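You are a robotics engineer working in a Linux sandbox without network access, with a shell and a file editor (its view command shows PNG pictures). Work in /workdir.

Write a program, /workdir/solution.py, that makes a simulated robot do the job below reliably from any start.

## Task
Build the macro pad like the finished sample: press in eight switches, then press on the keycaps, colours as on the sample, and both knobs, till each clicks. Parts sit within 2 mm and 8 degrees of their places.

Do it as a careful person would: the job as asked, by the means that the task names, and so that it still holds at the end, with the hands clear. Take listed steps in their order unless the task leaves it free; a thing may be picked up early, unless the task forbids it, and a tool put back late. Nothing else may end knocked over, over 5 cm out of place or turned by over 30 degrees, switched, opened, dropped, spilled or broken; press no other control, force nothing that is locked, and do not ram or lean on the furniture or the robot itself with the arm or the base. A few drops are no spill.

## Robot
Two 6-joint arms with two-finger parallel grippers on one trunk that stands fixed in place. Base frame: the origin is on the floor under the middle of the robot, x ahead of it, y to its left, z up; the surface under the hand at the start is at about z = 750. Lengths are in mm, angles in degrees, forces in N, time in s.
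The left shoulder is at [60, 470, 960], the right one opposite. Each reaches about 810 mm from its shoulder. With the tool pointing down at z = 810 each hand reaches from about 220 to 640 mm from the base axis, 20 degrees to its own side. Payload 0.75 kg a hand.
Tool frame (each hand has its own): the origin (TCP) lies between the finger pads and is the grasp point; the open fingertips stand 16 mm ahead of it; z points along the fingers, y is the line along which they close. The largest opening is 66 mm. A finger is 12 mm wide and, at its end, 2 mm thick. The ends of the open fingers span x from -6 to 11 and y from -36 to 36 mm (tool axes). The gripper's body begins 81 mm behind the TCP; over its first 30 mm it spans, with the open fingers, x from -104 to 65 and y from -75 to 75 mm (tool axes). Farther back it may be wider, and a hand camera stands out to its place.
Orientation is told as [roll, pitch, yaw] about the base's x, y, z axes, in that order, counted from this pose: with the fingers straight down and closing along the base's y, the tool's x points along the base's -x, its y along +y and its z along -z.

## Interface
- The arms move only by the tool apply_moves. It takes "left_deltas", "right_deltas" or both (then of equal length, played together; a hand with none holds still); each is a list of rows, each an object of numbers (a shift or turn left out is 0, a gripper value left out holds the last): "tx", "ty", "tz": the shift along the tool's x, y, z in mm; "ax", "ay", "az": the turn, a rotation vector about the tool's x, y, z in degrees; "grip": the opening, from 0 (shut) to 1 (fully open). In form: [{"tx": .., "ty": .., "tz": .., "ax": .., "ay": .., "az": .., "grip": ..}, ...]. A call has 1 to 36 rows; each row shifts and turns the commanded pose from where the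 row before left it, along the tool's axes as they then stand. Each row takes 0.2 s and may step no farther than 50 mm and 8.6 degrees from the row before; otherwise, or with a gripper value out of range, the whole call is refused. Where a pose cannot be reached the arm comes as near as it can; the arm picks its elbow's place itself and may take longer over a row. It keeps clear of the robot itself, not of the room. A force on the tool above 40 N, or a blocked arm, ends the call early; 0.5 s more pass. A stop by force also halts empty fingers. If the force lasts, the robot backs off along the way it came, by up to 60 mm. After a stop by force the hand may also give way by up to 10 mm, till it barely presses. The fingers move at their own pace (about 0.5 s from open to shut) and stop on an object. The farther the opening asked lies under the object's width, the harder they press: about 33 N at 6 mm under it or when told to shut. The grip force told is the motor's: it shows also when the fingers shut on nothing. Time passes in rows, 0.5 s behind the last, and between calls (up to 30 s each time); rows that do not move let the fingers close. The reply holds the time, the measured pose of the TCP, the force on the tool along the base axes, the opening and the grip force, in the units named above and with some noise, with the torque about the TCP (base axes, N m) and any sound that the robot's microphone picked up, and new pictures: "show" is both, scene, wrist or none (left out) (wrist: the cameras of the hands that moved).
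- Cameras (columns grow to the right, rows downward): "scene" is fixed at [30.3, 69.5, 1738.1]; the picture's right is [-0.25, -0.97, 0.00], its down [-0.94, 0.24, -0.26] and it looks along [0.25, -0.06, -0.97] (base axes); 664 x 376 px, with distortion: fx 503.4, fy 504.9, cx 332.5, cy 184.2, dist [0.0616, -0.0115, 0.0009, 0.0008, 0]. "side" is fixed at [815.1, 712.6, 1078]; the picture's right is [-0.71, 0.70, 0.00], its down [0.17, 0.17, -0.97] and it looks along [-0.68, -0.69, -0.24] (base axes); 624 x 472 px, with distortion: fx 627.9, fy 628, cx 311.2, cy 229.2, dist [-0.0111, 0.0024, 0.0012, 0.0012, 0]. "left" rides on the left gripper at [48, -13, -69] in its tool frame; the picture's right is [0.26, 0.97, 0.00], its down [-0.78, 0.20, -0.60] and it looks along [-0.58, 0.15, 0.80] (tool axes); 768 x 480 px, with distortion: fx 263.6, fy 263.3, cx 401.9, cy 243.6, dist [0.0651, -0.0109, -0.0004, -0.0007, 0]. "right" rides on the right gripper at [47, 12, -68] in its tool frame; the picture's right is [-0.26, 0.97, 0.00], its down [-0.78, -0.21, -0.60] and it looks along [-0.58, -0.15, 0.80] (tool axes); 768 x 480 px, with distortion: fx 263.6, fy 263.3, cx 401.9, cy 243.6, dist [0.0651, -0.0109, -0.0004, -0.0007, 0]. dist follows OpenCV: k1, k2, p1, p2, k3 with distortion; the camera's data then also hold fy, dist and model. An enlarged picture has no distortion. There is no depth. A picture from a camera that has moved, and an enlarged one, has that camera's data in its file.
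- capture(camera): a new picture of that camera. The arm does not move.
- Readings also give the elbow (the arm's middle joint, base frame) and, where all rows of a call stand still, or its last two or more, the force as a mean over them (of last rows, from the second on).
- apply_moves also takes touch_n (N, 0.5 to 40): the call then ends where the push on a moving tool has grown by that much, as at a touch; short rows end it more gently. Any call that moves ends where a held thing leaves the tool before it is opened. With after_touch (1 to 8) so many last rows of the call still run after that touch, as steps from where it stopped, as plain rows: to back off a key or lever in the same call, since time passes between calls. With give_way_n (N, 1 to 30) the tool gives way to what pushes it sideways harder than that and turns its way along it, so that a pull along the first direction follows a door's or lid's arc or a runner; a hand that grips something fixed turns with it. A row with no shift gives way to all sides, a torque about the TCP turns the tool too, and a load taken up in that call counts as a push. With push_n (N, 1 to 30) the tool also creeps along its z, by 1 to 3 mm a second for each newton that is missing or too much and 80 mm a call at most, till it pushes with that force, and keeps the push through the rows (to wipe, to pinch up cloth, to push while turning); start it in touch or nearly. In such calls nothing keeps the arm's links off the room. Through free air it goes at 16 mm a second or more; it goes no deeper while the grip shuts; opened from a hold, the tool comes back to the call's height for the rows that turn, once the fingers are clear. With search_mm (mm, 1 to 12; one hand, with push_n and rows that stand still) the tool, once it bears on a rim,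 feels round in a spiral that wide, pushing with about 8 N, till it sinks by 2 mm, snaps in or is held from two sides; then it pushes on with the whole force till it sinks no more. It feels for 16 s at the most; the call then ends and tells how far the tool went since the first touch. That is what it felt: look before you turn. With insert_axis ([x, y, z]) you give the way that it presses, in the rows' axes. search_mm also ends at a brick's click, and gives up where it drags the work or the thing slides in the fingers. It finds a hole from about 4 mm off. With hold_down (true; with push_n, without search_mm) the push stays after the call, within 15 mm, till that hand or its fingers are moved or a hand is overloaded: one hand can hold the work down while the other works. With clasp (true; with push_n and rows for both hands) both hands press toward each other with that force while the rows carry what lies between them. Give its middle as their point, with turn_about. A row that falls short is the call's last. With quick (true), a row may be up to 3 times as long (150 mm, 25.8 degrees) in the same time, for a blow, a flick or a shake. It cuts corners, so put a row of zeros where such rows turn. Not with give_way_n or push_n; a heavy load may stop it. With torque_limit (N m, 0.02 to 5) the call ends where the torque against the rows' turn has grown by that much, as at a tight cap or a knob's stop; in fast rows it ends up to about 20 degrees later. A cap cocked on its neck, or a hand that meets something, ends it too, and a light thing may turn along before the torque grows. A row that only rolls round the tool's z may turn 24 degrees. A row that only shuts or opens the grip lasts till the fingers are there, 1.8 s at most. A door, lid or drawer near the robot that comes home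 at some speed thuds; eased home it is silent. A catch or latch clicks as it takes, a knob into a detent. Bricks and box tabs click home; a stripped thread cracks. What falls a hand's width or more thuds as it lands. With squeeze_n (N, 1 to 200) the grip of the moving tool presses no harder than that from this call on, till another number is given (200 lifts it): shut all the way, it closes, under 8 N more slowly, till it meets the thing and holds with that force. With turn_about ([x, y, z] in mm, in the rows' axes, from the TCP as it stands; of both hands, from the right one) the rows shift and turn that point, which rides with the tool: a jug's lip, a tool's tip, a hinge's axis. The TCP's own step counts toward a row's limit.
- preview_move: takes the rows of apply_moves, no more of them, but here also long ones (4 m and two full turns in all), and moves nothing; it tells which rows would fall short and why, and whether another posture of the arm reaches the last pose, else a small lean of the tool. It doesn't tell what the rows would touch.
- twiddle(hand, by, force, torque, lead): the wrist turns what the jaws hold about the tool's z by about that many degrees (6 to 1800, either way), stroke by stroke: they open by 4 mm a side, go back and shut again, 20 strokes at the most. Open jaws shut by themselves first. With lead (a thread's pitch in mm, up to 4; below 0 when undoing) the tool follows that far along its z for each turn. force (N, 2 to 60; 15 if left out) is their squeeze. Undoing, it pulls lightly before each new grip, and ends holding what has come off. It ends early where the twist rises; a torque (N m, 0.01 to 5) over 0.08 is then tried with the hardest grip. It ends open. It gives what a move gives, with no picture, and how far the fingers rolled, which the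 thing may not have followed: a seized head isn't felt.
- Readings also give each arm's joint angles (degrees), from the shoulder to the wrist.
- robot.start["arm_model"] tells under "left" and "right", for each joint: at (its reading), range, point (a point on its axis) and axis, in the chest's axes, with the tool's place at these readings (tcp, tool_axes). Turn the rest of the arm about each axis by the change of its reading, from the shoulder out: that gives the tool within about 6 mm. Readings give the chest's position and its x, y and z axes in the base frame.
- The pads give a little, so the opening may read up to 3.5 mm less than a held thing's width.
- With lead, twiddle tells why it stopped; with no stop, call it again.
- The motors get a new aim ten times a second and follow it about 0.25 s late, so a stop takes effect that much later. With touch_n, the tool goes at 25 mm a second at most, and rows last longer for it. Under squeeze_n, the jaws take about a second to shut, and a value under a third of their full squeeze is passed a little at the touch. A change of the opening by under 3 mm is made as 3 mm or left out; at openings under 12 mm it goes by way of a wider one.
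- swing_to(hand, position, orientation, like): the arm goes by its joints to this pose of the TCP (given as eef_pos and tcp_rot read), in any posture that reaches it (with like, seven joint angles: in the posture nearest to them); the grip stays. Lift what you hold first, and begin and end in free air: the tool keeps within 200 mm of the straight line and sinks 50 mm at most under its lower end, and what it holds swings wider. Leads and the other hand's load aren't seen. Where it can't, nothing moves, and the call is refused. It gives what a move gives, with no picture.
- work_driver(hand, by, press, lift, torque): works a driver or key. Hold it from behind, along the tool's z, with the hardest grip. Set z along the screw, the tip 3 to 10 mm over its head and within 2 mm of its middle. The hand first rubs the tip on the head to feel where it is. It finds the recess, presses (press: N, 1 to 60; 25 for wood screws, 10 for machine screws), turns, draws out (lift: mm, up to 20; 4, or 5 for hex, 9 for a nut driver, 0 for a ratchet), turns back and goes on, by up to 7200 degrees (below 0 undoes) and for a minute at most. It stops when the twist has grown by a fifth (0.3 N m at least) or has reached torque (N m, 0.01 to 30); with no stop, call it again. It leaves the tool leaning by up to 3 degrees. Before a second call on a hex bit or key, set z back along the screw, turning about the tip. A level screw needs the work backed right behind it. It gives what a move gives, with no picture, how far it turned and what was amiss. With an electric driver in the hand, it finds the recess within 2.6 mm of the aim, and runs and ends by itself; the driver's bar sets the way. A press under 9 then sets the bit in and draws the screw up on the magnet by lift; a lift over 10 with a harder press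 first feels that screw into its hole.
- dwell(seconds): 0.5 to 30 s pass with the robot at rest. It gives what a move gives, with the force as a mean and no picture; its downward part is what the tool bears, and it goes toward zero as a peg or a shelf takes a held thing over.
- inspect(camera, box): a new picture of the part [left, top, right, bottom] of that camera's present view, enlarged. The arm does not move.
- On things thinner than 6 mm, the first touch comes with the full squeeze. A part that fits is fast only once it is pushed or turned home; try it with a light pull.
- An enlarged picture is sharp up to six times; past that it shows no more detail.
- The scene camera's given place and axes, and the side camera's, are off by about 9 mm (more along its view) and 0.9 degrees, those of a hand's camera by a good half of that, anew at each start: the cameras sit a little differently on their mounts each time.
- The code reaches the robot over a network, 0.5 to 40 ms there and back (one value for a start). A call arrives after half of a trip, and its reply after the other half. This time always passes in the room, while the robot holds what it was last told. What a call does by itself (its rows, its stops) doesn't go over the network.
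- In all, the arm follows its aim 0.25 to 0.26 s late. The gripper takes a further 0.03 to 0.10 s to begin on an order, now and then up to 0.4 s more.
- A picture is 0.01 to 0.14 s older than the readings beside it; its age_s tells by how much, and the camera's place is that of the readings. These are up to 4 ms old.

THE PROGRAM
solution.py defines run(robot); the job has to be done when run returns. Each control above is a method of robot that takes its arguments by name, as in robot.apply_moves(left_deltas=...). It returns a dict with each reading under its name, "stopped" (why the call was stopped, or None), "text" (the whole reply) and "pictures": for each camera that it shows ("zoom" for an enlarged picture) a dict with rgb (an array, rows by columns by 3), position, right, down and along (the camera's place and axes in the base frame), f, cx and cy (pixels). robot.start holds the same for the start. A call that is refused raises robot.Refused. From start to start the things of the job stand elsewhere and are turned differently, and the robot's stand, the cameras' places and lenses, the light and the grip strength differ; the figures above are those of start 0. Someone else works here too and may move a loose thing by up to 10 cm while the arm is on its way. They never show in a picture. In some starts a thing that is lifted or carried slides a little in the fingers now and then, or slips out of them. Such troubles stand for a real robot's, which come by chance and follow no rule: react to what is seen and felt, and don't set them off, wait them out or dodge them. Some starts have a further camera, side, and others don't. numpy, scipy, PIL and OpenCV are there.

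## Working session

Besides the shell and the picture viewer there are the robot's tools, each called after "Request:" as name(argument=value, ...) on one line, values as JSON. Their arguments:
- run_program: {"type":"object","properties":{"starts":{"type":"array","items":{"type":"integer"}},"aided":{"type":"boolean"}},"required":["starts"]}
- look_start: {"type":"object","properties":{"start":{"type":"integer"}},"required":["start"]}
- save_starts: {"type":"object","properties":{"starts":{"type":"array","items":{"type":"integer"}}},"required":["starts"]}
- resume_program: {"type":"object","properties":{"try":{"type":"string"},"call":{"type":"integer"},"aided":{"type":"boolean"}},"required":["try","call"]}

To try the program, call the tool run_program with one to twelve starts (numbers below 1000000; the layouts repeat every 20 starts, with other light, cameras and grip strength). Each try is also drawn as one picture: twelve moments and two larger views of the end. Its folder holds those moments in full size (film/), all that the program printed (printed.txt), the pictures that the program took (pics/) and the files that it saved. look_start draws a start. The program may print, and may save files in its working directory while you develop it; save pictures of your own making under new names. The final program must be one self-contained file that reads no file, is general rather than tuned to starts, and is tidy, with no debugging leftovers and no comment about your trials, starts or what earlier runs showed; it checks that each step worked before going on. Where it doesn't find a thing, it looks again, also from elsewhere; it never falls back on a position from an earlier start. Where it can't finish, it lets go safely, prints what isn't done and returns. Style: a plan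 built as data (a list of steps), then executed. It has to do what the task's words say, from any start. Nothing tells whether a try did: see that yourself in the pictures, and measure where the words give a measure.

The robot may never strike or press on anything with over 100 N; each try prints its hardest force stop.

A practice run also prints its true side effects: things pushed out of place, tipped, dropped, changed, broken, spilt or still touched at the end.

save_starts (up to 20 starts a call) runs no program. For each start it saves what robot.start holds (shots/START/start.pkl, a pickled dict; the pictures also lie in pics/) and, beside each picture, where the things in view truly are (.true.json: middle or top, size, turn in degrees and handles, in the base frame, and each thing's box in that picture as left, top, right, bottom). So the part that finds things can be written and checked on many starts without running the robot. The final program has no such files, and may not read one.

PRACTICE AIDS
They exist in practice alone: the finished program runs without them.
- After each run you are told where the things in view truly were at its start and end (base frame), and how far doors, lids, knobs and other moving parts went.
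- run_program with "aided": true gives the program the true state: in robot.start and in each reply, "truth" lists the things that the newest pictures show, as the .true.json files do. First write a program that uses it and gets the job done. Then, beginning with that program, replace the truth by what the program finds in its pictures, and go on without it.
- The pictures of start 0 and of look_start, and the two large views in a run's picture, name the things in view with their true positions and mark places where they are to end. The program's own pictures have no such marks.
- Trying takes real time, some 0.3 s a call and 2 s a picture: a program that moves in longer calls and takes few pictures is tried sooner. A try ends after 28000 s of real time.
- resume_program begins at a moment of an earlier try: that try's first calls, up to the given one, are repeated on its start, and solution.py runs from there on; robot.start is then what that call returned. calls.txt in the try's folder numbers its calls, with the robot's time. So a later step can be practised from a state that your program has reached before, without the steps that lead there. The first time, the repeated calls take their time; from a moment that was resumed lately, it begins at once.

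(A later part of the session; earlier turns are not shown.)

```bash
cd /workdir; cat src/40_chain.py src/50_arm.py
```

```text
# ---------------------------------------------------------------- kinematics and calibration

JOINTS = [0, 1, 3, 4, 5, 6]  # the third of the seven angles that are read is no joint
# How far the readings may be off: joint zeros, the camera's mount (shift, turn), the arm's foot (shift, turn).
DOUBT = np.array([1.0, 0.5, 0.5, 3.0, 2.0, 3.0, 4.0, 4.0, 8.0, 0.4, 0.4, 0.4, 2.0, 2.0, 3.0, 0.3, 0.3, 0.3])
NEAREST, FARTHEST = 190.0, 590.0  # the useful distances of the wrist from the shoulder
SIGHTING_NOISE = np.diag([0.25] * 3 + [0.12] * 3) ** 2


def square_up(axes):
    u, _, vt = np.linalg.svd(np.array(axes, float).T)
    return u @ vt


def pose_from(position, orientation):
    return pose(position, Rotation.from_euler("xyz", orientation, degrees=True).as_matrix() @ TOOL_DOWN)


def tool_as_read(reply, side):
    return pose_from(reply[side + "_eef_pos"], reply[side + "_tcp_rot"])


def camera_as_read(picture):
    return pose(picture["position"], square_up([picture["right"], picture["down"], picture["along"]]))


def twists(axes, points, at):
    """Shift (mm) and turn (degrees) at a point for one degree about each of the given lines, as columns."""
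    return np.c_[np.radians(np.cross(axes, at - points)), axes].T


def free_motions(T, at):
    """The same for the six motions of a frame."""
    return np.c_[np.r_[T[:3, :3], np.zeros((3, 3))], twists(T[:3, :3].T, T[:3, 3], at)]


def turn_covariance(R, spread):
    both = np.kron(np.eye(2), R)
    return both @ spread @ both.T


@dataclass(eq=False)
class Mark:
    """A thing that lies flat at a known height, which the calibration rests on."""
    pose: np.ndarray


@dataclass
class Sighting:
    q: np.ndarray
    pose: np.ndarray  # of the thing, in the camera's frame
    centre: np.ndarray  # the point that the spread is about, in the thing's frame
    spread: np.ndarray  # in the camera's axes
    mark: Mark  # None for the hand's own fingers


class Chain:
    """An arm's kinematics, together with the errors of its readings as learnt from the hand's camera."""

    def __init__(self, start, side):
        model = start["arm_model"][side]
        chest = pose(start["chest position"], square_up(start["chest axes"]))
        self.at = np.array(model["at"])[JOINTS]
        self.range = np.array(model["range"])[JOINTS]
        self.points = apply(chest, np.array(model["point"])[JOINTS])
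        self.axes = unit(np.array(model["axis"])[JOINTS]) @ chest[:3, :3].T
        self.tool_at = chest @ pose(model["tcp"], square_up(model["tool_axes"]))
        self.shoulder = self.points[1]
        self.mount = inv(tool_as_read(start, side)) @ camera_as_read(start["pictures"][side])
        self.forget()

    def forget(self):
        self.errors = np.zeros(len(DOUBT))
        self.spread = np.diag(DOUBT ** 2)
        self.frame = pose()  # a level shift and turn that makes this arm's places agree with the other arm's
        self.sightings, self.misfit = [], 0.0

    def forward(self, q):
        """The tool's pose as it would be read, and the joints' axes and points."""
        R, shift = np.eye(3), np.zeros(3)
        axes, points = np.empty((6, 3)), np.empty((6, 3))
        for i in range(6):
            axes[i], points[i] = R @ self.axes[i], R @ self.points[i] + shift
            R = R @ rot(self.axes[i] * (q[i] - self.at[i]))
            shift = points[i] - R @ self.points[i]
        return pose(shift, R) @ self.tool_at, axes, points

    def jacobian(self, q):
        T, axes, points = self.forward(q)
        return twists(axes, points, T[:3, 3])

    def backward(self, T, q):
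        """The joint angles near q at which the tool would read T; None if there are none."""
        q = np.array(q, float)
        for _ in range(40):
            now, axes, points = self.forward(q)
            J = twists(axes, points, now[:3, 3])
            step = np.linalg.solve(J.T @ J + 1e-4 * np.eye(6), J.T @ gap(now, T))
            size = abs(step).max()
            q += step * min(1.0, 25 / (size + 1e-9))
            if size < 2e-3:
                return q if norm(gap(now, T)) < 0.1 else None
        return None

    @property
    def foot(self):
        return self.frame @ moved(pose(self.shoulder), self.errors[12:]) @ pose(-self.shoulder)

    @property
    def true_mount(self):
        return self.mount @ moved(pose(), self.errors[6:12])

    def tool(self, q):
        """Where the tool truly is at the angles q."""
        return self.foot @ self.forward(q + self.errors[:6])[0]

    def camera(self, q):
        return self.tool(q) @ self.true_mount

    def angles_for(self, T, q):
        """The angles near q that truly bring the tool to T; None if it is out of reach."""
        q = self.backward(inv(self.foot) @ T, q + self.errors[:6])
        return None if q is None else q - self.errors[:6]

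    def sensitivity(self, q, at):
        """How a point that is fixed to the camera moves with each of the errors."""
        T, axes, points = self.forward(q + self.errors[:6])
        foot = self.foot
        return np.c_[twists(axes @ foot[:3, :3].T, apply(foot, points), at),
                     free_motions(foot @ T @ self.true_mount, at), free_motions(self.frame @ pose(self.shoulder), at)]

    def stretch(self, T):
        """How far the wrist is from the shoulder if the tool is at T."""
        return norm(apply(inv(self.foot) @ T @ inv(self.tool_at), self.points[5]) - self.shoulder)

    def heading(self, point):
        """The direction from the shoulder to a point, seen from above."""
        return float(np.degrees(np.arctan2(point[1] - self.shoulder[1], point[0] - self.shoulder[0])))

    def posture(self, T):
        """The elbow-up angles that truly bring the tool to T, well within the joints' ranges; else None."""
        if not NEAREST < self.stretch(T) < FARTHEST:
            return None
        q = self.at.copy()
        swing = wrap(self.heading(T[:3, 3]) - self.heading(self.tool_at[:3, 3]))
        q[0] += swing * self.axes[0, 2]
        q[5] += wrap(yaw_of(T) - yaw_of(self.tool_at) - swing) * self.axes[5, 2]
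        q = self.angles_for(T, q)
        if q is None:
            return None
        q[5] = wrap(q[5])
        return q if np.all((q > self.range[:, 0] + 8) & (q < self.range[:, 1] - 8)) and q[4] > 20 else None

    def reframe(self, change):
        """Tell all places in a frame that is shifted and turned a little."""
        self.frame = change @ self.frame
        for mark in {s.mark for s in self.sightings if s.mark}:
            mark.pose = change @ mark.pose

    def learn(self, q, view, shape, fit, mark):
        """Take in one more sighting of a mark or of the fingers, and adjust the errors and the marks to all."""
        back = inv(view.camera)
        spread = 3 * turn_covariance(back[:3, :3], fit.spread) + SIGHTING_NOISE
        self.sightings.append(Sighting(q, back @ fit.pose, shape.centre, spread, mark))
        if len(self.sightings) > 45:
            del self.sightings[12]
        for _ in range(3 if len(self.sightings) < 12 else 1):
            self.misfit = self.adjust()

    def adjust(self):
        """One step of least squares; returns by how many standard deviations the worst sighting was off."""
        marks = list(dict.fromkeys(s.mark for s in self.sightings if s.mark))
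        count = len(DOUBT)
        H = np.diag(np.r_[1 / DOUBT ** 2, np.full(3 * len(marks), 1e-6)])
        pull, worst = -H[:, :count] @ self.errors, 0.0
        for s in self.sightings:
            tool = self.tool(s.q)
            camera = tool @ self.true_mount
            seen = camera @ s.pose @ pose(s.centre)
            J = np.zeros((6, len(H)))
            J[:, :count] = self.sensitivity(s.q, seen[:3, 3])
            if s.mark:
                J[[0, 1, 5], count + 3 * marks.index(s.mark) + np.arange(3)] = -1
            else:
                J[:, :6] = J[:, 12:] = 0
            miss = gap(seen, (s.mark.pose if s.mark else tool) @ pose(s.centre))
            weight = np.linalg.inv(turn_covariance(camera[:3, :3], s.spread))
            worst = max(worst, miss @ weight @ miss)
            if len(self.sightings) > 4 and s.mark:
                weight /= 1 + miss @ weight @ miss / 20
            H += J.T @ weight @ J
            pull += J.T @ weight @ miss
        step = np.linalg.solve(H, pull)
        self.errors += step[:count]
        self.spread = np.linalg.inv(H)[:count, :count]
        for mark, (x, y, yaw) in zip(marks, step[count:].reshape(-1, 3)):
            mark.pose = moved(mark.pose, np.array([x, y, 0, 0, 0, yaw]))
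        return np.sqrt(worst)


# ---------------------------------------------------------------- moving an arm

FULL_OPENING = 66.0
# How far each joint rests from its aim (degrees) after it has slid downward, and after it has slid upward.
USUAL_LAG = np.array([[0.18, 2.2, 0.65, 0.22, 0.35, 0.25], [-0.14, 0.25, -0.25, -0.25, -0.2, -0.15]])
STIFFNESS = np.array([4.7, 4.7, 4.7, 1.55, 1.55, 1.55])  # N m per degree
SHOULDER_DOWN = np.array([0, 1.0, 0, 0, 0, 0])
STAND_FRONT, STAND_TOP = 186.0, 826.0
WHOLE_PICTURE, FINGERS_BOX = (0, 0, 768, 480), (274, 130, 530, 290)
HIGH, LOW = DESK + 125, DESK + 80  # the tool's height for travel with empty fingers, and with a part


def tool_turn(yaw, lean=0.0):
    """The tool pointing down, turned by yaw and then leant about its closing line (its camera rises)."""
    return rot([0, 0, yaw]) @ TOOL_DOWN @ rot([0, lean, 0])


def hand_points(opening):
    """Points that span the gripper's body, its camera and the bulges of its fingers, in the tool's frame."""
    return np.vstack([box_corners((-104, 65), (-75, 75), (-81,)), box_corners((36, 64), (-26, 26), (-58,)),
                      box_corners((-22, 20), (-opening / 2 - 36, opening / 2 + 36), (-46,)),
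                      box_corners((-6, 11), (-opening / 2 - 3, opening / 2 + 3), (16,))])


def clear_of_stand(T, opening):
    """How far the hand stays from the slab that the arms stand on."""
    points = apply(T, hand_points(opening))
    return np.maximum(points[:, 0] - STAND_FRONT, points[:, 2] - STAND_TOP).min()


class Arm:
    """Moves one hand to true poses, allowing for the errors of the readings and for the joints' friction."""

    def __init__(self, robot, side):
        self.robot, self.side = robot, side
        self.chain = Chain(robot.start, side)
        self.outward = np.sign(self.chain.shoulder[1])
        self.rest = pose([270, self.chain.shoulder[1], DESK + 250], tool_turn(0))
        self.lag = USUAL_LAG.copy()
        self.clicks = 0
        self.note(robot.start)
        self.lose_aim()

    def note(self, reply):
        self.reply = reply
        rough = np.array(reply[self.side + "_joint angles"])[JOINTS]
        exact = self.chain.backward(tool_as_read(reply, self.side), rough)
        self.q = rough if exact is None else exact
        self.opening = reply[self.side + "_opening"]
        self.force = np.array(reply[self.side + "_ft_force"])
        self.listen(reply)

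    def listen(self, reply):
        self.clicks += any(line.startswith("heard") and "snap" in line for line in reply["text"].splitlines())

    @property
    def tool(self):
        return self.chain.tool(self.q)

    @property
    def parked(self):
        return norm(gap(self.tool, self.rest)[:3]) < 50

    @property
    def fingers(self):
        """As something that hides what is behind it."""
        return [(make_fingers(self.opening), self.tool)]

    def lose_aim(self):
        """After a stop the motors aim at about the measured pose."""
        self.aim, self.commanded, self.adrift = self.q.copy(), self.chain.forward(self.q)[0], True

    def resync(self):
        """In free air: set the motors' aim outright, as rows only tell steps."""
        self.aim = self.q - self.lag.mean(0)
        T = self.chain.forward(self.aim)[0]
        position = T[:3, 3].round(1).tolist()
        turn = Rotation.from_matrix(T[:3, :3] @ TOOL_DOWN).as_euler("xyz", degrees=True).round(1).tolist()
        self.note(self.robot.swing_to(hand=self.side, position=position, orientation=turn,
                                      like=np.insert(self.aim, 2, 0).tolist()))
        self.commanded, self.adrift = pose_from(position, turn), False

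    def send(self, aims, grip=None, **options):
        """Play a list of joint aims, one row each, or more where a step is too long."""
        rows = []
        for aim in aims:
            goal = self.chain.forward(aim)[0]
            whole = gap(self.commanded, goal)
            for left in range(int(max(norm(whole[:3]) / 48, norm(whole[3:]) / 8.4)) + 1, 0, -1):
                shift, turn = gap(self.commanded, goal).reshape(2, 3) / left @ self.commanded[:3, :3]
                shift, turn = shift.round(1), turn.round(2)
                rows.append(dict(zip(("tx", "ty", "tz", "ax", "ay", "az"), np.r_[shift, turn].tolist())))
                self.commanded = self.commanded @ pose(shift, rot(turn))
        if grip is not None:
            rows[0]["grip"] = float(np.clip(grip / FULL_OPENING, 0, 1))
        self.aim = np.array(aims[-1])
        for first in range(0, len(rows), 36):
            self.play(rows[first:first + 36], **options)

    def play(self, rows, **options):
        self.note(self.robot.apply_moves(**{self.side + "_deltas": rows}, **options))
        if self.reply["stopped"]:
            self.lose_aim()
            raise Trouble(f"the {self.side} hand was stopped: {self.reply['stopped']}")

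    def aim_for(self, q, sliding):
        """Aim beyond q by as much as friction holds back joints that slide up (1), down (-1) or not at all."""
        return q - self.lag.mean(0) - sliding * (self.lag[1] - self.lag[0]) / 2

    def follow(self, track, learn=0.3, **options):
        """Go through a list of joint angles, and learn from where the joints come to rest."""
        aims, q, sliding, before = [], self.q, np.zeros(6), self.q
        for goal in track:
            sliding = np.clip(sliding + (goal - q) / 0.06, -1, 1)
            aims.append(self.aim_for(goal, sliding))
            q = goal
        self.send(aims, **options)
        stirred = np.ptp(np.vstack([track, before]), axis=0) > 0.3
        for joint in np.flatnonzero((abs(sliding) == 1) & stirred):
            way = int(sliding[joint] > 0)
            self.lag[way, joint] += learn * np.clip(self.q[joint] - q[joint], -1, 1)

    def angles_for(self, T, near=None):
        q = self.chain.angles_for(T, self.q if near is None else near)
        if q is None:
            raise Unreachable(f"the {self.side} hand can't get to {T[:3, 3].round()}")
        return q

    def posture(self, T):
        q = self.chain.posture(T)
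        if q is None:
            raise Unreachable(f"the {self.side} hand has no good posture at {T[:3, 3].round()}")
        return q

    def trace(self, q, goals, pace, ending=()):
        """Joint angles along straight lines through the goals, pace mm apart; the last steps are those given."""
        track, T = [], self.chain.tool(q)
        for goal in goals:
            whole = gap(T, goal)
            length = max(norm(whole[:3]), norm(whole[3:]) * pace / 7.5, 1e-3)
            rests = [rest for rest in np.cumsum([0, *ending]) if rest < length] if goal is goals[-1] else [0]
            count = int((length - rests[-1]) / pace) + 1
            for rest in [*np.linspace(length, rests[-1], count + 1)[1:], *rests[-2::-1]]:
                q = self.angles_for(between(T, goal, 1 - rest / length), q)
                track.append(q)
            T = goal
        return track

    def go(self, *goals, pace=40.0, fine=False, **options):
        """Go along straight lines; a fine move ends slowly."""
        track = self.trace(self.q, goals, pace, (3, 3, 3, 6) if fine else (5,))
        self.follow(track, 0.6 if fine else 0.25, **options)

    def raised(self, q, height):
        """The angles that have the tool straight above where it is at q, at the height or as near as can be."""
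        T = self.chain.tool(q)
        for rise in np.arange(height - T[2, 3], 0, -15):
            if self.chain.stretch(shifted(T, rise * UP)) < FARTHEST + 8:
                higher = self.chain.angles_for(shifted(T, rise * UP), q)
                if higher is not None:
                    return higher
        return q

    def travel(self, q, height, pace=40.0, **options):
        """Go to the angles q: up to the height, across by the joints, and down."""
        if self.adrift:
            self.resync()
        up, over = self.raised(self.q, height), self.raised(q, height)
        track = [] if up is self.q else self.trace(self.q, [self.chain.tool(up)], pace)
        sweep = [self.chain.tool(up + share * (over - up)) for share in np.linspace(0, 1, 9)]
        length = sum(max(norm(gap(A, B)[:3]), norm(gap(A, B)[3:]) * pace / 7.5) for A, B in zip(sweep, sweep[1:]))
        shares = np.linspace(0, 1, int(length / pace) + 2)[1:]
        if over is q and length > 10:
            shares = np.r_[shares * (1 - 5 / length), 1]
        track += [self.raised(up + share * (over - up), height) for share in shares]
        if over is not q:
            track += self.trace(over, [self.chain.tool(q)], pace, (5,))
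        self.follow(track, 0.25, **options)

    def viewpoint(self, target, distance, turn=0.0, lean=0.0, aside=0.0):
        """Angles at which the camera sees the target from that distance, a little beyond the fingertips.

        The turn is counted from the arm's own direction, and the tool leans outward as far as the reach demands.
        """
        eye = self.chain.true_mount[:3, 3]
        sight = eye + distance * unit([-0.25, -0.05 * np.sign(eye[1]), 1])
        outward = rot([0, 0, self.chain.heading(target)])
        for more in (0, 6, -6, 12, -12, 18, 24, 30, 36, 42, 48):
            R = outward @ rot([aside, -lean - more, 0]) @ tool_turn(turn)
            T = pose(target - R @ sight, R)
            q = self.chain.posture(T)
            if q is not None and clear_of_stand(T, FULL_OPENING) > 0:
                return q
        raise Unreachable(f"the {self.side} hand can't look at {np.round(target)}")

    def swing_at(self, point):
        """Where a point of the tool is, and how it moves per degree of each joint."""
        p = apply(self.tool, point)
        return p, self.chain.sensitivity(self.q, p)[:3, :6]

    def drop(self, point):
        """The way that a point of the tool takes for each mm that the shoulder lowers it."""
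        J = self.swing_at(point)[1]
        return J[:, 1] / -J[2, 1]

    def line_up(self, point, spot, height, slacks):
        """Hover so that lowering the shoulder alone takes the tool's point through the spot."""
        for slack in slacks:
            (p, J), drop = self.swing_at(point), self.drop(point)
            miss = (p + (p[2] - spot[2]) * drop - spot)[:2]
            if norm(miss) < slack and abs(p[2] - spot[2] - height) < 0.6 * height + 0.3:
                break
            start = spot - height * drop
            change = np.r_[np.linalg.solve(J[:, :3], start - p), 0, 0, 0]
            rise = np.linalg.solve(self.chain.jacobian(self.q), np.r_[UP, 0, 0, 0]) * [0, 1, 1, 0, 1, 0]
            rise[[1, 2]] = np.linalg.solve(J[:, :3], UP - J[:, 4] * rise[4])[[1, 2]]
            aside = np.zeros(6)
            if abs(change[0]) * norm(J[:, 0]) > 0.6 * slack:
                aside[0] = -0.05
            else:
                change[0] = 0
            self.follow([self.q + change + h * (rise + aside) for h in (12, 12, 9, 6, 3, 0)], 0.6)

    def lower(self, point, level, force=0.0, steps=2):
        """Lower the tool's point to a level by the shoulder, and lean on it straight down with a force."""
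        p, J = self.swing_at(point)
        q = self.q + SHOULDER_DOWN * max(0.0, (level - p[2]) / J[2, 1])
        aim = self.aim_for(q, SHOULDER_DOWN) - np.degrees(J[2]) * force / 1000 / STIFFNESS
        first = self.aim_for(self.q, SHOULDER_DOWN) if self.aim[1] < self.q[1] - self.lag[1, 1] else self.aim
        self.send([first + (aim - first) * (i + 1) / steps for i in range(steps)])

    def set_grip(self, opening, **options):
        self.play([{"grip": float(np.clip(opening / FULL_OPENING, 0, 1))}], **options)

    def look(self, box=WHOLE_PICTURE):
        """An undistorted picture of a part of the hand camera's view."""
        reply = self.robot.inspect(camera=self.side, box=[int(v) for v in box])
        self.listen(reply)
        picture = reply["pictures"]["zoom"]
        q = self.chain.backward(camera_as_read(picture) @ inv(self.chain.mount), self.q)
        self.q = self.q if q is None else q
        return View(picture, self.chain.camera(self.q))

    def box_around(self, points, least=128):
        """The part of the hand camera's view that holds the points, in the shape of a picture."""
        lens = self.robot.start["pictures"][self.side]
        p = apply(inv(self.chain.camera(self.q)), points)
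        flat = p[:, :2] / np.maximum(p[:, 2:], 10.0)
        r2 = np.minimum((flat ** 2).sum(1, keepdims=True), 3.0)
        pixels = flat * (1 + lens["dist"][0] * r2 + lens["dist"][1] * r2 ** 2) * lens["f"] + [lens["cx"], lens["cy"]]
        low, high = pixels.min(0), pixels.max(0)
        half = np.array([0.5, 0.3125]) * np.clip(max(high[0] - low[0], 1.6 * (high[1] - low[1])), least, 768)
        middle = np.clip((low + high) / 2, half, np.array(WHOLE_PICTURE[2:]) - half)
        return np.r_[middle - half, middle + half].round()



    def look_at(self, shape, T, grow):
        return self.look(self.box_around(apply(T, shape.centre + grow * (shape.corners - shape.centre))))

    def park(self):
        if not self.parked:
            self.travel(self.posture(self.rest), HIGH, grip=FULL_OPENING)
```

```bash
cd /workdir; cat src/60_grasp.py src/70_bench.py
```

```text
# ---------------------------------------------------------------- choosing grasps

@dataclass(frozen=True)
class Handling:
    width: float  # between the jaws
    level: float  # of the fingertips above the part's underside
    rim: float  # how far above its seat the part may meet the hole, the stem or the shaft
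    entered: float  # how far above its seat it is at most once it has found its way in
    pushes: tuple  # the forces to press it with while it is held
    shrink: float  # by which share pictures show it too near


HANDLING = {SWITCH: Handling(15.6, 3.5, 5.0, 3.3, (3, 6), 0.01),
            CAP: Handling(18.0, 2.5, 5.0, 3.3, (3, 6, 9, 12, 16, 20), 0.005),
            KNOB: Handling(20.0, 4.0, 10.0, 7.0, (3, 6, 11, 16, 20, 25), 0.005)}
LEANS = (0, -8, 8, -15, 15, -22, 22, -29, 29)
PAD_MIDDLE = 2.9  # the fingertips' middle along the tool's x
WIDE, NARROW = 14.0, 6.0  # how much wider than a part the fingers open to take it, and to let it go
SQUEEZE = 30.0


@dataclass(frozen=True)
class Seat:
    shape: Shape
    index: int

    def __str__(self):
        return f"{self.shape.name} {self.index + 1}"

    def pose(self, pad):
        return pad @ SEATS[self.shape][self.index]

    def turns(self, pad):
        """The part's poses in the seat at which the fingers are clear of its neighbours."""
        return [self.pose(pad) @ flat_pose(0, yaw) for yaw in range(0, 360, 30 if self.shape is KNOB else 180)]


@dataclass
class Route:
    """A way to move a part with one hand, from and to poses in whose frame the jaws close along y."""
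    strain: float
    arm: Arm
    lean: float
    start: np.ndarray
    end: np.ndarray


def fingertip(lean):
    """The point that stands for the fingertips: the more the tool leans, the nearer to their lower corner."""
    return np.array([PAD_MIDDLE - 3.5 * np.clip(lean / 20, -1, 1), 0, 16.0])


def hold(shape, lean):
    """The tool's pose in the frame of a part that it holds."""
    tip = fingertip(lean)
    rise = (5 - abs(tip[0] - PAD_MIDDLE)) * abs(np.sin(np.radians(lean)))
    return pose([0, 0, HANDLING[shape].level + rise], tool_turn(0, lean)) @ pose(-tip)


def squared(shape, T, yaw):
    """The pose in which jaws leave a part if they close level on the two sides that lie nearest to a yaw."""
    across = rot([0, 0, yaw])[:, 1]
    if shape is not KNOB:
        across = unit(max([*T[:3, :2].T, *-T[:3, :2].T], key=lambda side: side @ across) * [1, 1, 0])
    up = unit(T[:3, 2] - across * (across @ T[:3, 2]))
    return pose(apply(T, shape.centre), np.c_[np.cross(across, up), across, up]) @ pose(-shape.centre)


def all_sides(shape, T):
    return [squared(shape, T, yaw_of(T) + yaw) for yaw in range(0, 360, 30 if shape is KNOB else 90)]


def finger_points(opening):
    return np.vstack([tip[:4] + share * (tip[4:] - tip[:4]) for tip in (finger(-1, opening), finger(1, opening))
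                      for share in (0, 0.15, 0.3, 0.5, 0.75)])


def strain(arm, T, opening, obstacles):
    """How awkward a pose of the tool is; infinite if the arm can't take it."""
    q = arm.chain.posture(T)
    if q is None:
        return np.inf
    body = apply(T, hand_points(opening))
    points = np.vstack([apply(T, finger_points(opening)), body])
    room = min([shape.hull.distance(apply(inv(P), points)).min() for shape, P in obstacles
                if norm(P[:2, 3] - T[:2, 3]) < (200 if shape.corners.max() > 40 else 60)], default=np.inf)
    worries = [angle(T[:3, 2], -UP) / 12, (arm.chain.stretch(T) - 545) / 22, (abs(q[5]) - 125) / 20, (4 - room) / 1.2,
               (15 - clear_of_stand(T, opening)) / 7, (DESK + 55 - body[:-8, 2].min()) / 15]
    return float(np.sum(np.maximum(worries, 0) ** 2))


def ways(arms, shape, poses, spare, obstacles):
    """For each arm and lean, the least strain of holding a part at one of the poses, and that pose."""
    opening = HANDLING[shape].width + spare
    return {(arm, lean): min(((strain(arm, P @ hold(shape, lean), opening, obstacles), P) for P in poses),
                             key=lambda way: way[0]) for arm in arms for lean in LEANS}


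def best_route(starts, ends, care=1.0):
    """The easiest way with one grasp; the strain at the end counts care times."""
    return min((Route(starts[key][0] + care * ends[key][0], *key, starts[key][1], ends[key][1]) for key in starts),
               key=lambda route: route.strain)


def easiest(options):
    return min(way[0] for way in options.values())


# ---------------------------------------------------------------- knowing what lies where

# Views that teach an arm its errors: of the far pad (0) or the near one (1), from a distance, with turn and leans.
CALIBRATION_VIEWS = [(0, 240, 0, 0, 0), (1, 200, -50, 0, 8), (1, 210, -10, 12, -8), (1, 185, 35, -10, 0),
                     (1, 190, 90, 0, 8)]
SURVEY = [(x, y) for row, y in enumerate((-270, 0, 270, 540)) for x in (625, 455, 285)[::(-1) ** row]]
SURVEY_ROUNDS = [((0, 0), 330, 15), ((-45, -130), 300, -20), ((85, 70), 300, 50)]  # shift, distance, turn
SAME_COLOUR = 0.5


@dataclass(eq=False)
class Part:
    shape: Shape
    pose: np.ndarray
    colour: np.ndarray
    margin: float
    handovers: int = 0
    setbacks: int = 0

    @property
    def centre(self):
        return apply(self.pose, self.shape.centre)


def laid_flat(T):
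    return flat_pose([*T[:2, 3], DESK + PLATE_HEIGHT], yaw_of(T))


def beyond_pad(pad, point):
    """How far a point lies outside a pad's outline, seen from above."""
    return (abs(apply(inv(pad), point)[..., :2]) - CASE_HALF).max(-1)


class Bench:
    """What is known about the things on the desk, and the ways to look for them."""

    def __init__(self, robot):
        self.arms = [Arm(robot, "left"), Arm(robot, "right")]
        self.pads = {}  # the poses of the case and of the sample
        self.colours = []  # of the sample's caps
        self.loose = []  # the parts that lie about
        self.filled = {}  # the part in each seat
        self.leads = []  # places where a part has got lost
        self.doubts = []  # places where something like a part was seen
        self.ground = []  # places where things have stood, and so the desk is

    @property
    def mounted(self):
        return [(seat.shape, seat.pose(self.pads[CASE])) for seat in self.filled]

    def obstacles(self, but=None):
        return [*self.pads.items(), *self.mounted] + [(p.shape, p.pose) for p in self.loose if p is not but]

    def floor(self, point):
        """The height that something at this place stands on."""
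        return DESK + PLATE_HEIGHT * any(beyond_pad(pad, point) < 0 for pad in self.pads.values())

    def use(self, arm):
        """Get the other arm out of the way."""
        for other in self.arms:
            if other is not arm:
                other.park()
        return arm

    def nearest_arm(self, point):
        """The arm that looks at a place best; the one at work if there is little to choose between them."""
        return self.use(min(self.arms, key=lambda arm: norm(point - arm.chain.shoulder) + 50 * arm.parked))

    def overlook(self, arm, point, distance, turn=15, **options):
        """Bring the camera over a place, with the picture's long side across the desk but for a turn."""
        yaw = -arm.chain.heading(point) - turn * arm.outward
        arm.travel(arm.viewpoint(point, distance, yaw, -8), HIGH, **options)

    # ------------------------------------------------ the two pads

    def spot_pads(self, arm, centre, shapes, blockers):
        """The view, the shape and the fit of each pad that is seen from above a place."""
        self.overlook(arm, centre, 330)
        found = []
        for guess in pad_guesses(arm.look(), centre):
            view = arm.look_at(CASE, guess, 1.5)
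            try:
                fits = {shape: fit_pad(view, shape, [guess, guess @ flat_pose(0, 180)], blockers()) for shape in shapes}
            except Lost:
                continue
            shape = max(fits, key=lambda key: fits[key].score)
            if fits[shape].score > 0.48 and fits[shape].visible > 0.85:
                found.append((view, shape, fits[shape]))
        return sorted(found, key=lambda sighting: -sighting[2].score)

    def find_pads(self, arm):
        marks = {}
        for x, y in ((420, 60), (420, -150), (420, 260), (300, 0), (560, 0)):
            centre = np.array([x, y * arm.outward, DESK])
            for view, shape, fit in self.spot_pads(arm, centre, (CASE, SAMPLE), lambda: arm.fingers):
                if shape not in marks and all(beyond_pad(m.pose, fit.pose[:3, 3]) > 0 for m in marks.values()):
                    marks[shape] = Mark(laid_flat(fit.pose))
                    arm.chain.learn(arm.q, view, shape, fit, marks[shape])
                if len(marks) == 2:
                    return marks
        raise Lost("the case and the sample weren't both found")

    def calibrate_arm(self, arm):
        """Learn the errors of an arm's readings from the pads and from its own fingers; returns the pads' marks."""
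        self.use(arm).chain.forget()
        marks = self.find_pads(arm)
        order = sorted(marks, key=lambda shape: -norm(marks[shape].pose[:3, 3] - arm.chain.shoulder))
        for which, distance, turn, lean, aside in CALIBRATION_VIEWS:
            shape, mark = order[which], marks[order[which]]
            try:
                q = arm.viewpoint(mark.pose[:3, 3], distance, turn * arm.outward, lean, aside)
            except Unreachable:
                continue
            arm.travel(q, HIGH, grip=20)
            view = arm.look_at(shape, mark.pose, 1.25)
            fit = fit_pad(view, shape, [mark.pose], arm.fingers)
            if fit.score > 0.4:
                arm.chain.learn(arm.q, view, shape, fit, mark)
        (fingers, tool), = arm.fingers
        view, info = arm.look(FINGERS_BOX), information(6, 0.4)
        fit = locate(view, fingers, tool, info, reach=9, tries=4)
        fit = refine(view, fingers, fit.pose, fit.pose, info)
        arm.chain.learn(arm.q, view, fingers, fit, None)
        if fit.score < 0.45 or len(arm.chain.sightings) < 7 or arm.chain.misfit > 8:
            raise Trouble(f"the {arm.side} hand's pictures don't agree with each other")
        return marks

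    def calibrate(self):
        """Both arms in turn; then both take on the frame that lies halfway between their own."""
        left, right = (self.calibrate_arm(arm) for arm in self.arms)
        middle = between(left[SAMPLE].pose, right[SAMPLE].pose, 0.5)
        for arm, marks in zip(self.arms, (left, right)):
            arm.chain.reframe(middle @ inv(marks[SAMPLE].pose))
        if norm(gap(left[CASE].pose, right[CASE].pose)[:3]) > 5:
            raise Trouble("the two hands see the pads at different places")
        self.pads = {CASE: left[CASE].pose, SAMPLE: middle}
        self.ground = [point for pad in self.pads.values() for point in apply(pad, ring(CASE_HALF, 0, 0, steps=1))]

    def find_pad_again(self, arm, shape, held=lambda: []):
        """Look for a pad that isn't where it was."""
        other = self.pads[SAMPLE if shape is CASE else CASE]
        for shift in ((0, 0), (-90, 90), (90, 90), (0, -110)):
            centre = self.pads[shape][:3, 3] + [*shift, 0]
            model = furnished(self.filled) if shape is CASE else SAMPLE
            for _, _, fit in self.spot_pads(arm, centre, [model], lambda: arm.fingers + held()):
                if beyond_pad(other, fit.pose[:3, 3]) > 0:
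                    self.pads[shape] = laid_flat(fit.pose)
                    return
        raise Lost(f"the {shape.name} wasn't found again")

    def see_case(self, arm, held=lambda: []):
        """Measure the case from where the hand is. If it has been moved, find it and return False."""
        view = arm.look_at(CASE, self.pads[CASE], 1.2)
        blockers = arm.fingers + held() + self.mounted
        for reach in (4, 12):
            fit = locate(view, CASE, self.pads[CASE], information([4, 4, 1.5], [0.7, 0.7, 3]), blockers, reach, 4)
            fit = unslipped(view, CASE, fit, blockers)
            if fit.score > 0.42:
                arm.chain.learn(arm.q, view, CASE, fit, Mark(laid_flat(fit.pose)))
                self.pads[CASE] = arm.chain.camera(arm.q) @ inv(view.camera) @ fit.pose
                return True
        self.find_pad_again(arm, CASE, held)
        return False

    def cap_colours(self, view, pad, blockers):
        """The hue of each cap of a finished pad; not a number where its top is hidden."""
        tops = [pad @ seat for seat in SEATS[CAP]]
        corners = [apply(top, ring(5.0, 0, CAP.height, steps=1)) for top in tops]
        return np.array([[np.nan] * 2 if view.covered(points, blockers, 2).any() or not view.inside(view.project(points)).all()
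                         else hue(view, top) for top, points in zip(tops, corners)])

    def read_sample(self):
        arm, seen = self.nearest_arm(self.pads[SAMPLE][:3, 3]), []
        for turn, lean in ((40, 0), (0, 10), (-40, -8), (70, 8), (-70, 0), (20, -16), (0, 0)):
            arm.travel(arm.viewpoint(self.pads[SAMPLE][:3, 3], 200, turn * arm.outward, lean), HIGH, grip=FULL_OPENING)
            view = arm.look_at(SAMPLE, self.pads[SAMPLE], 1.25)
            fit = fit_pad(view, SAMPLE, [self.pads[SAMPLE]], arm.fingers)
            if fit.score < 0.42:
                self.find_pad_again(arm, SAMPLE)
                continue
            seen.append(self.cap_colours(view, fit.pose, arm.fingers))
            if np.isfinite(seen).sum(0).min() >= 3:
                self.colours = np.nanmedian(seen, axis=0)
                return
        raise Lost("the sample's caps weren't all seen")

    # ------------------------------------------------ the loose parts

    def suits(self, part, seat):
        return part.shape is seat.shape and (seat.shape is not CAP or norm(part.colour - self.colours[seat.index]) < SAME_COLOUR)

    def lacking(self, seats):
        """The seats that no loose part is known for."""
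        spare, without = list(self.loose), []
        for seat in seats:
            part = next((part for part in spare if self.suits(part, seat)), None)
            if part:
                spare.remove(part)
            else:
                without.append(seat)
        return without

    def examine(self, arm, point):
        """Take a closer look at a spot, and add what is there to the loose parts if it is one."""
        view = arm.look(arm.box_around(point + box_corners((-25, 25), (-25, 25), (0,))))
        try:
            shape, fit = identify(view, point, self.floor(point), arm.fingers)
        except Lost:
            return
        part = Part(shape, fit.pose, hue(view, fit.pose), margin(shape, fit))
        if shape is CAP and lettering(view, fit.pose) > 0.045 or any(norm(part.centre - p.centre) < 11 for p in self.loose):
            return
        if part.margin > 0:
            self.loose.append(part)
            self.ground.append(part.centre)
        elif part.margin > -0.2 and all(norm(part.centre - place) > 12 for _, place in self.doubts):
            self.doubts.append((part.margin, part.centre))

    def scan(self, centre, distance, turn):
        """Look at the desk around a place and examine everything new."""
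        centre = np.r_[centre[:2], DESK + 10]
        arm = self.nearest_arm(centre)
        try:
            self.overlook(arm, centre, distance, turn, grip=FULL_OPENING)
        except Unreachable:
            return
        half = np.array([0.38, 0.56]) * distance
        view = arm.look(arm.box_around(centre + 0.85 * box_corners(*zip(-half, half), (0,))))
        fresh = [point for point, merit in spots(view, centre, half) if merit > 0.12
                 and all(beyond_pad(pad, point) > 3 for pad in self.pads.values())
                 and all(norm((point - part.centre)[:2]) > 13 for part in self.loose)]
        for point in fresh[:10]:
            self.examine(arm, point)

    def places_to_search(self):
        while self.leads:
            lead = self.leads.pop()
            yield from ((lead, 200, 15), (lead, 300, -25), (lead + [60, 0, 0], 300, 50), (lead - [60, 0, 0], 300, 15))
        for shift, distance, turn in SURVEY_ROUNDS:
            yield from ((np.add(place, shift), distance, turn) for place in SURVEY)
            doubts, self.doubts = sorted(self.doubts, key=lambda doubt: -doubt[0]), []
            yield from ((place, 180, -turn) for _, place in doubts[:6])

    def search(self, seats):
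        """Look until there is a part for each of the seats, or there is no place left to look."""
        for place in self.places_to_search():
            if not self.lacking(seats):
                break
            self.scan(*place)

    def see(self, arm, shape, guesses, blockers=(), reach=3.0, depths=(0,)):
        """Measure a part close to the hand; returns the view and the fit."""
        view = arm.look_at(shape, guesses[0], 2.2)
        fit = fit_part(view, shape, guesses, arm.fingers + list(blockers), reach, depths)
        fit.pose = shifted(fit.pose, HANDLING[shape].shrink * (apply(fit.pose, shape.centre) - view.eye))
        return view, fit

    def lose(self, part, place):
        """Forget where a part is, and note where to look for it."""
        if part in self.loose:
            self.loose.remove(part)
        self.leads.append(np.array(place))

    def free_spots(self, arm, near):
        """Bare places on the desk around a point, the best first."""
        centre = np.r_[near[:2], DESK]
        self.overlook(arm, centre, 300)
        view = arm.look(arm.box_around(centre + box_corners((-110, 110), (-150, 150), (0,))))
        top = Map(view, centre, (130, 160), 1.0)
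        outline = ConvexHull(np.array(self.ground)[:, :2]).equations
        outside = (top.points[..., :2] @ outline[:, :2].T + outline[:, 2]).max(-1)
        room = np.min([beyond_pad(pad, top.points) - 12 for pad in self.pads.values()]
                      + [np.linalg.norm((top.points - part.centre)[..., :2], axis=-1) - 8 for part in self.loose], axis=0)
        far = np.max([np.linalg.norm((top.points - a.chain.shoulder)[..., :2], axis=-1) for a in self.arms], axis=0)
        worry = (roughness(top, 17) / 0.045) ** 4 + (np.maximum(outside + 5, 0) / 5) ** 2 \
            + (np.maximum(40 - room, 0) / 12) ** 2 + (np.maximum(far - 530, 0) / 40) ** 2 \
            + (np.maximum(STAND_FRONT + 80 - top.points[..., 0], 0) / 25) ** 2
        return [(worry[cell], top.points[cell]) for cell in top.peaks((1 / (1 + worry)).astype(np.float32), 0.02, 14)[:5]]


def furnished(seats):
    """The case with the parts in these seats, which hide some of its edges."""
    return Shape("case", CASE.solids + [Solid(apply(seat.pose(pose()), seat.shape.corners * 1.05)) for seat in seats],
                 CASE.creases)
```

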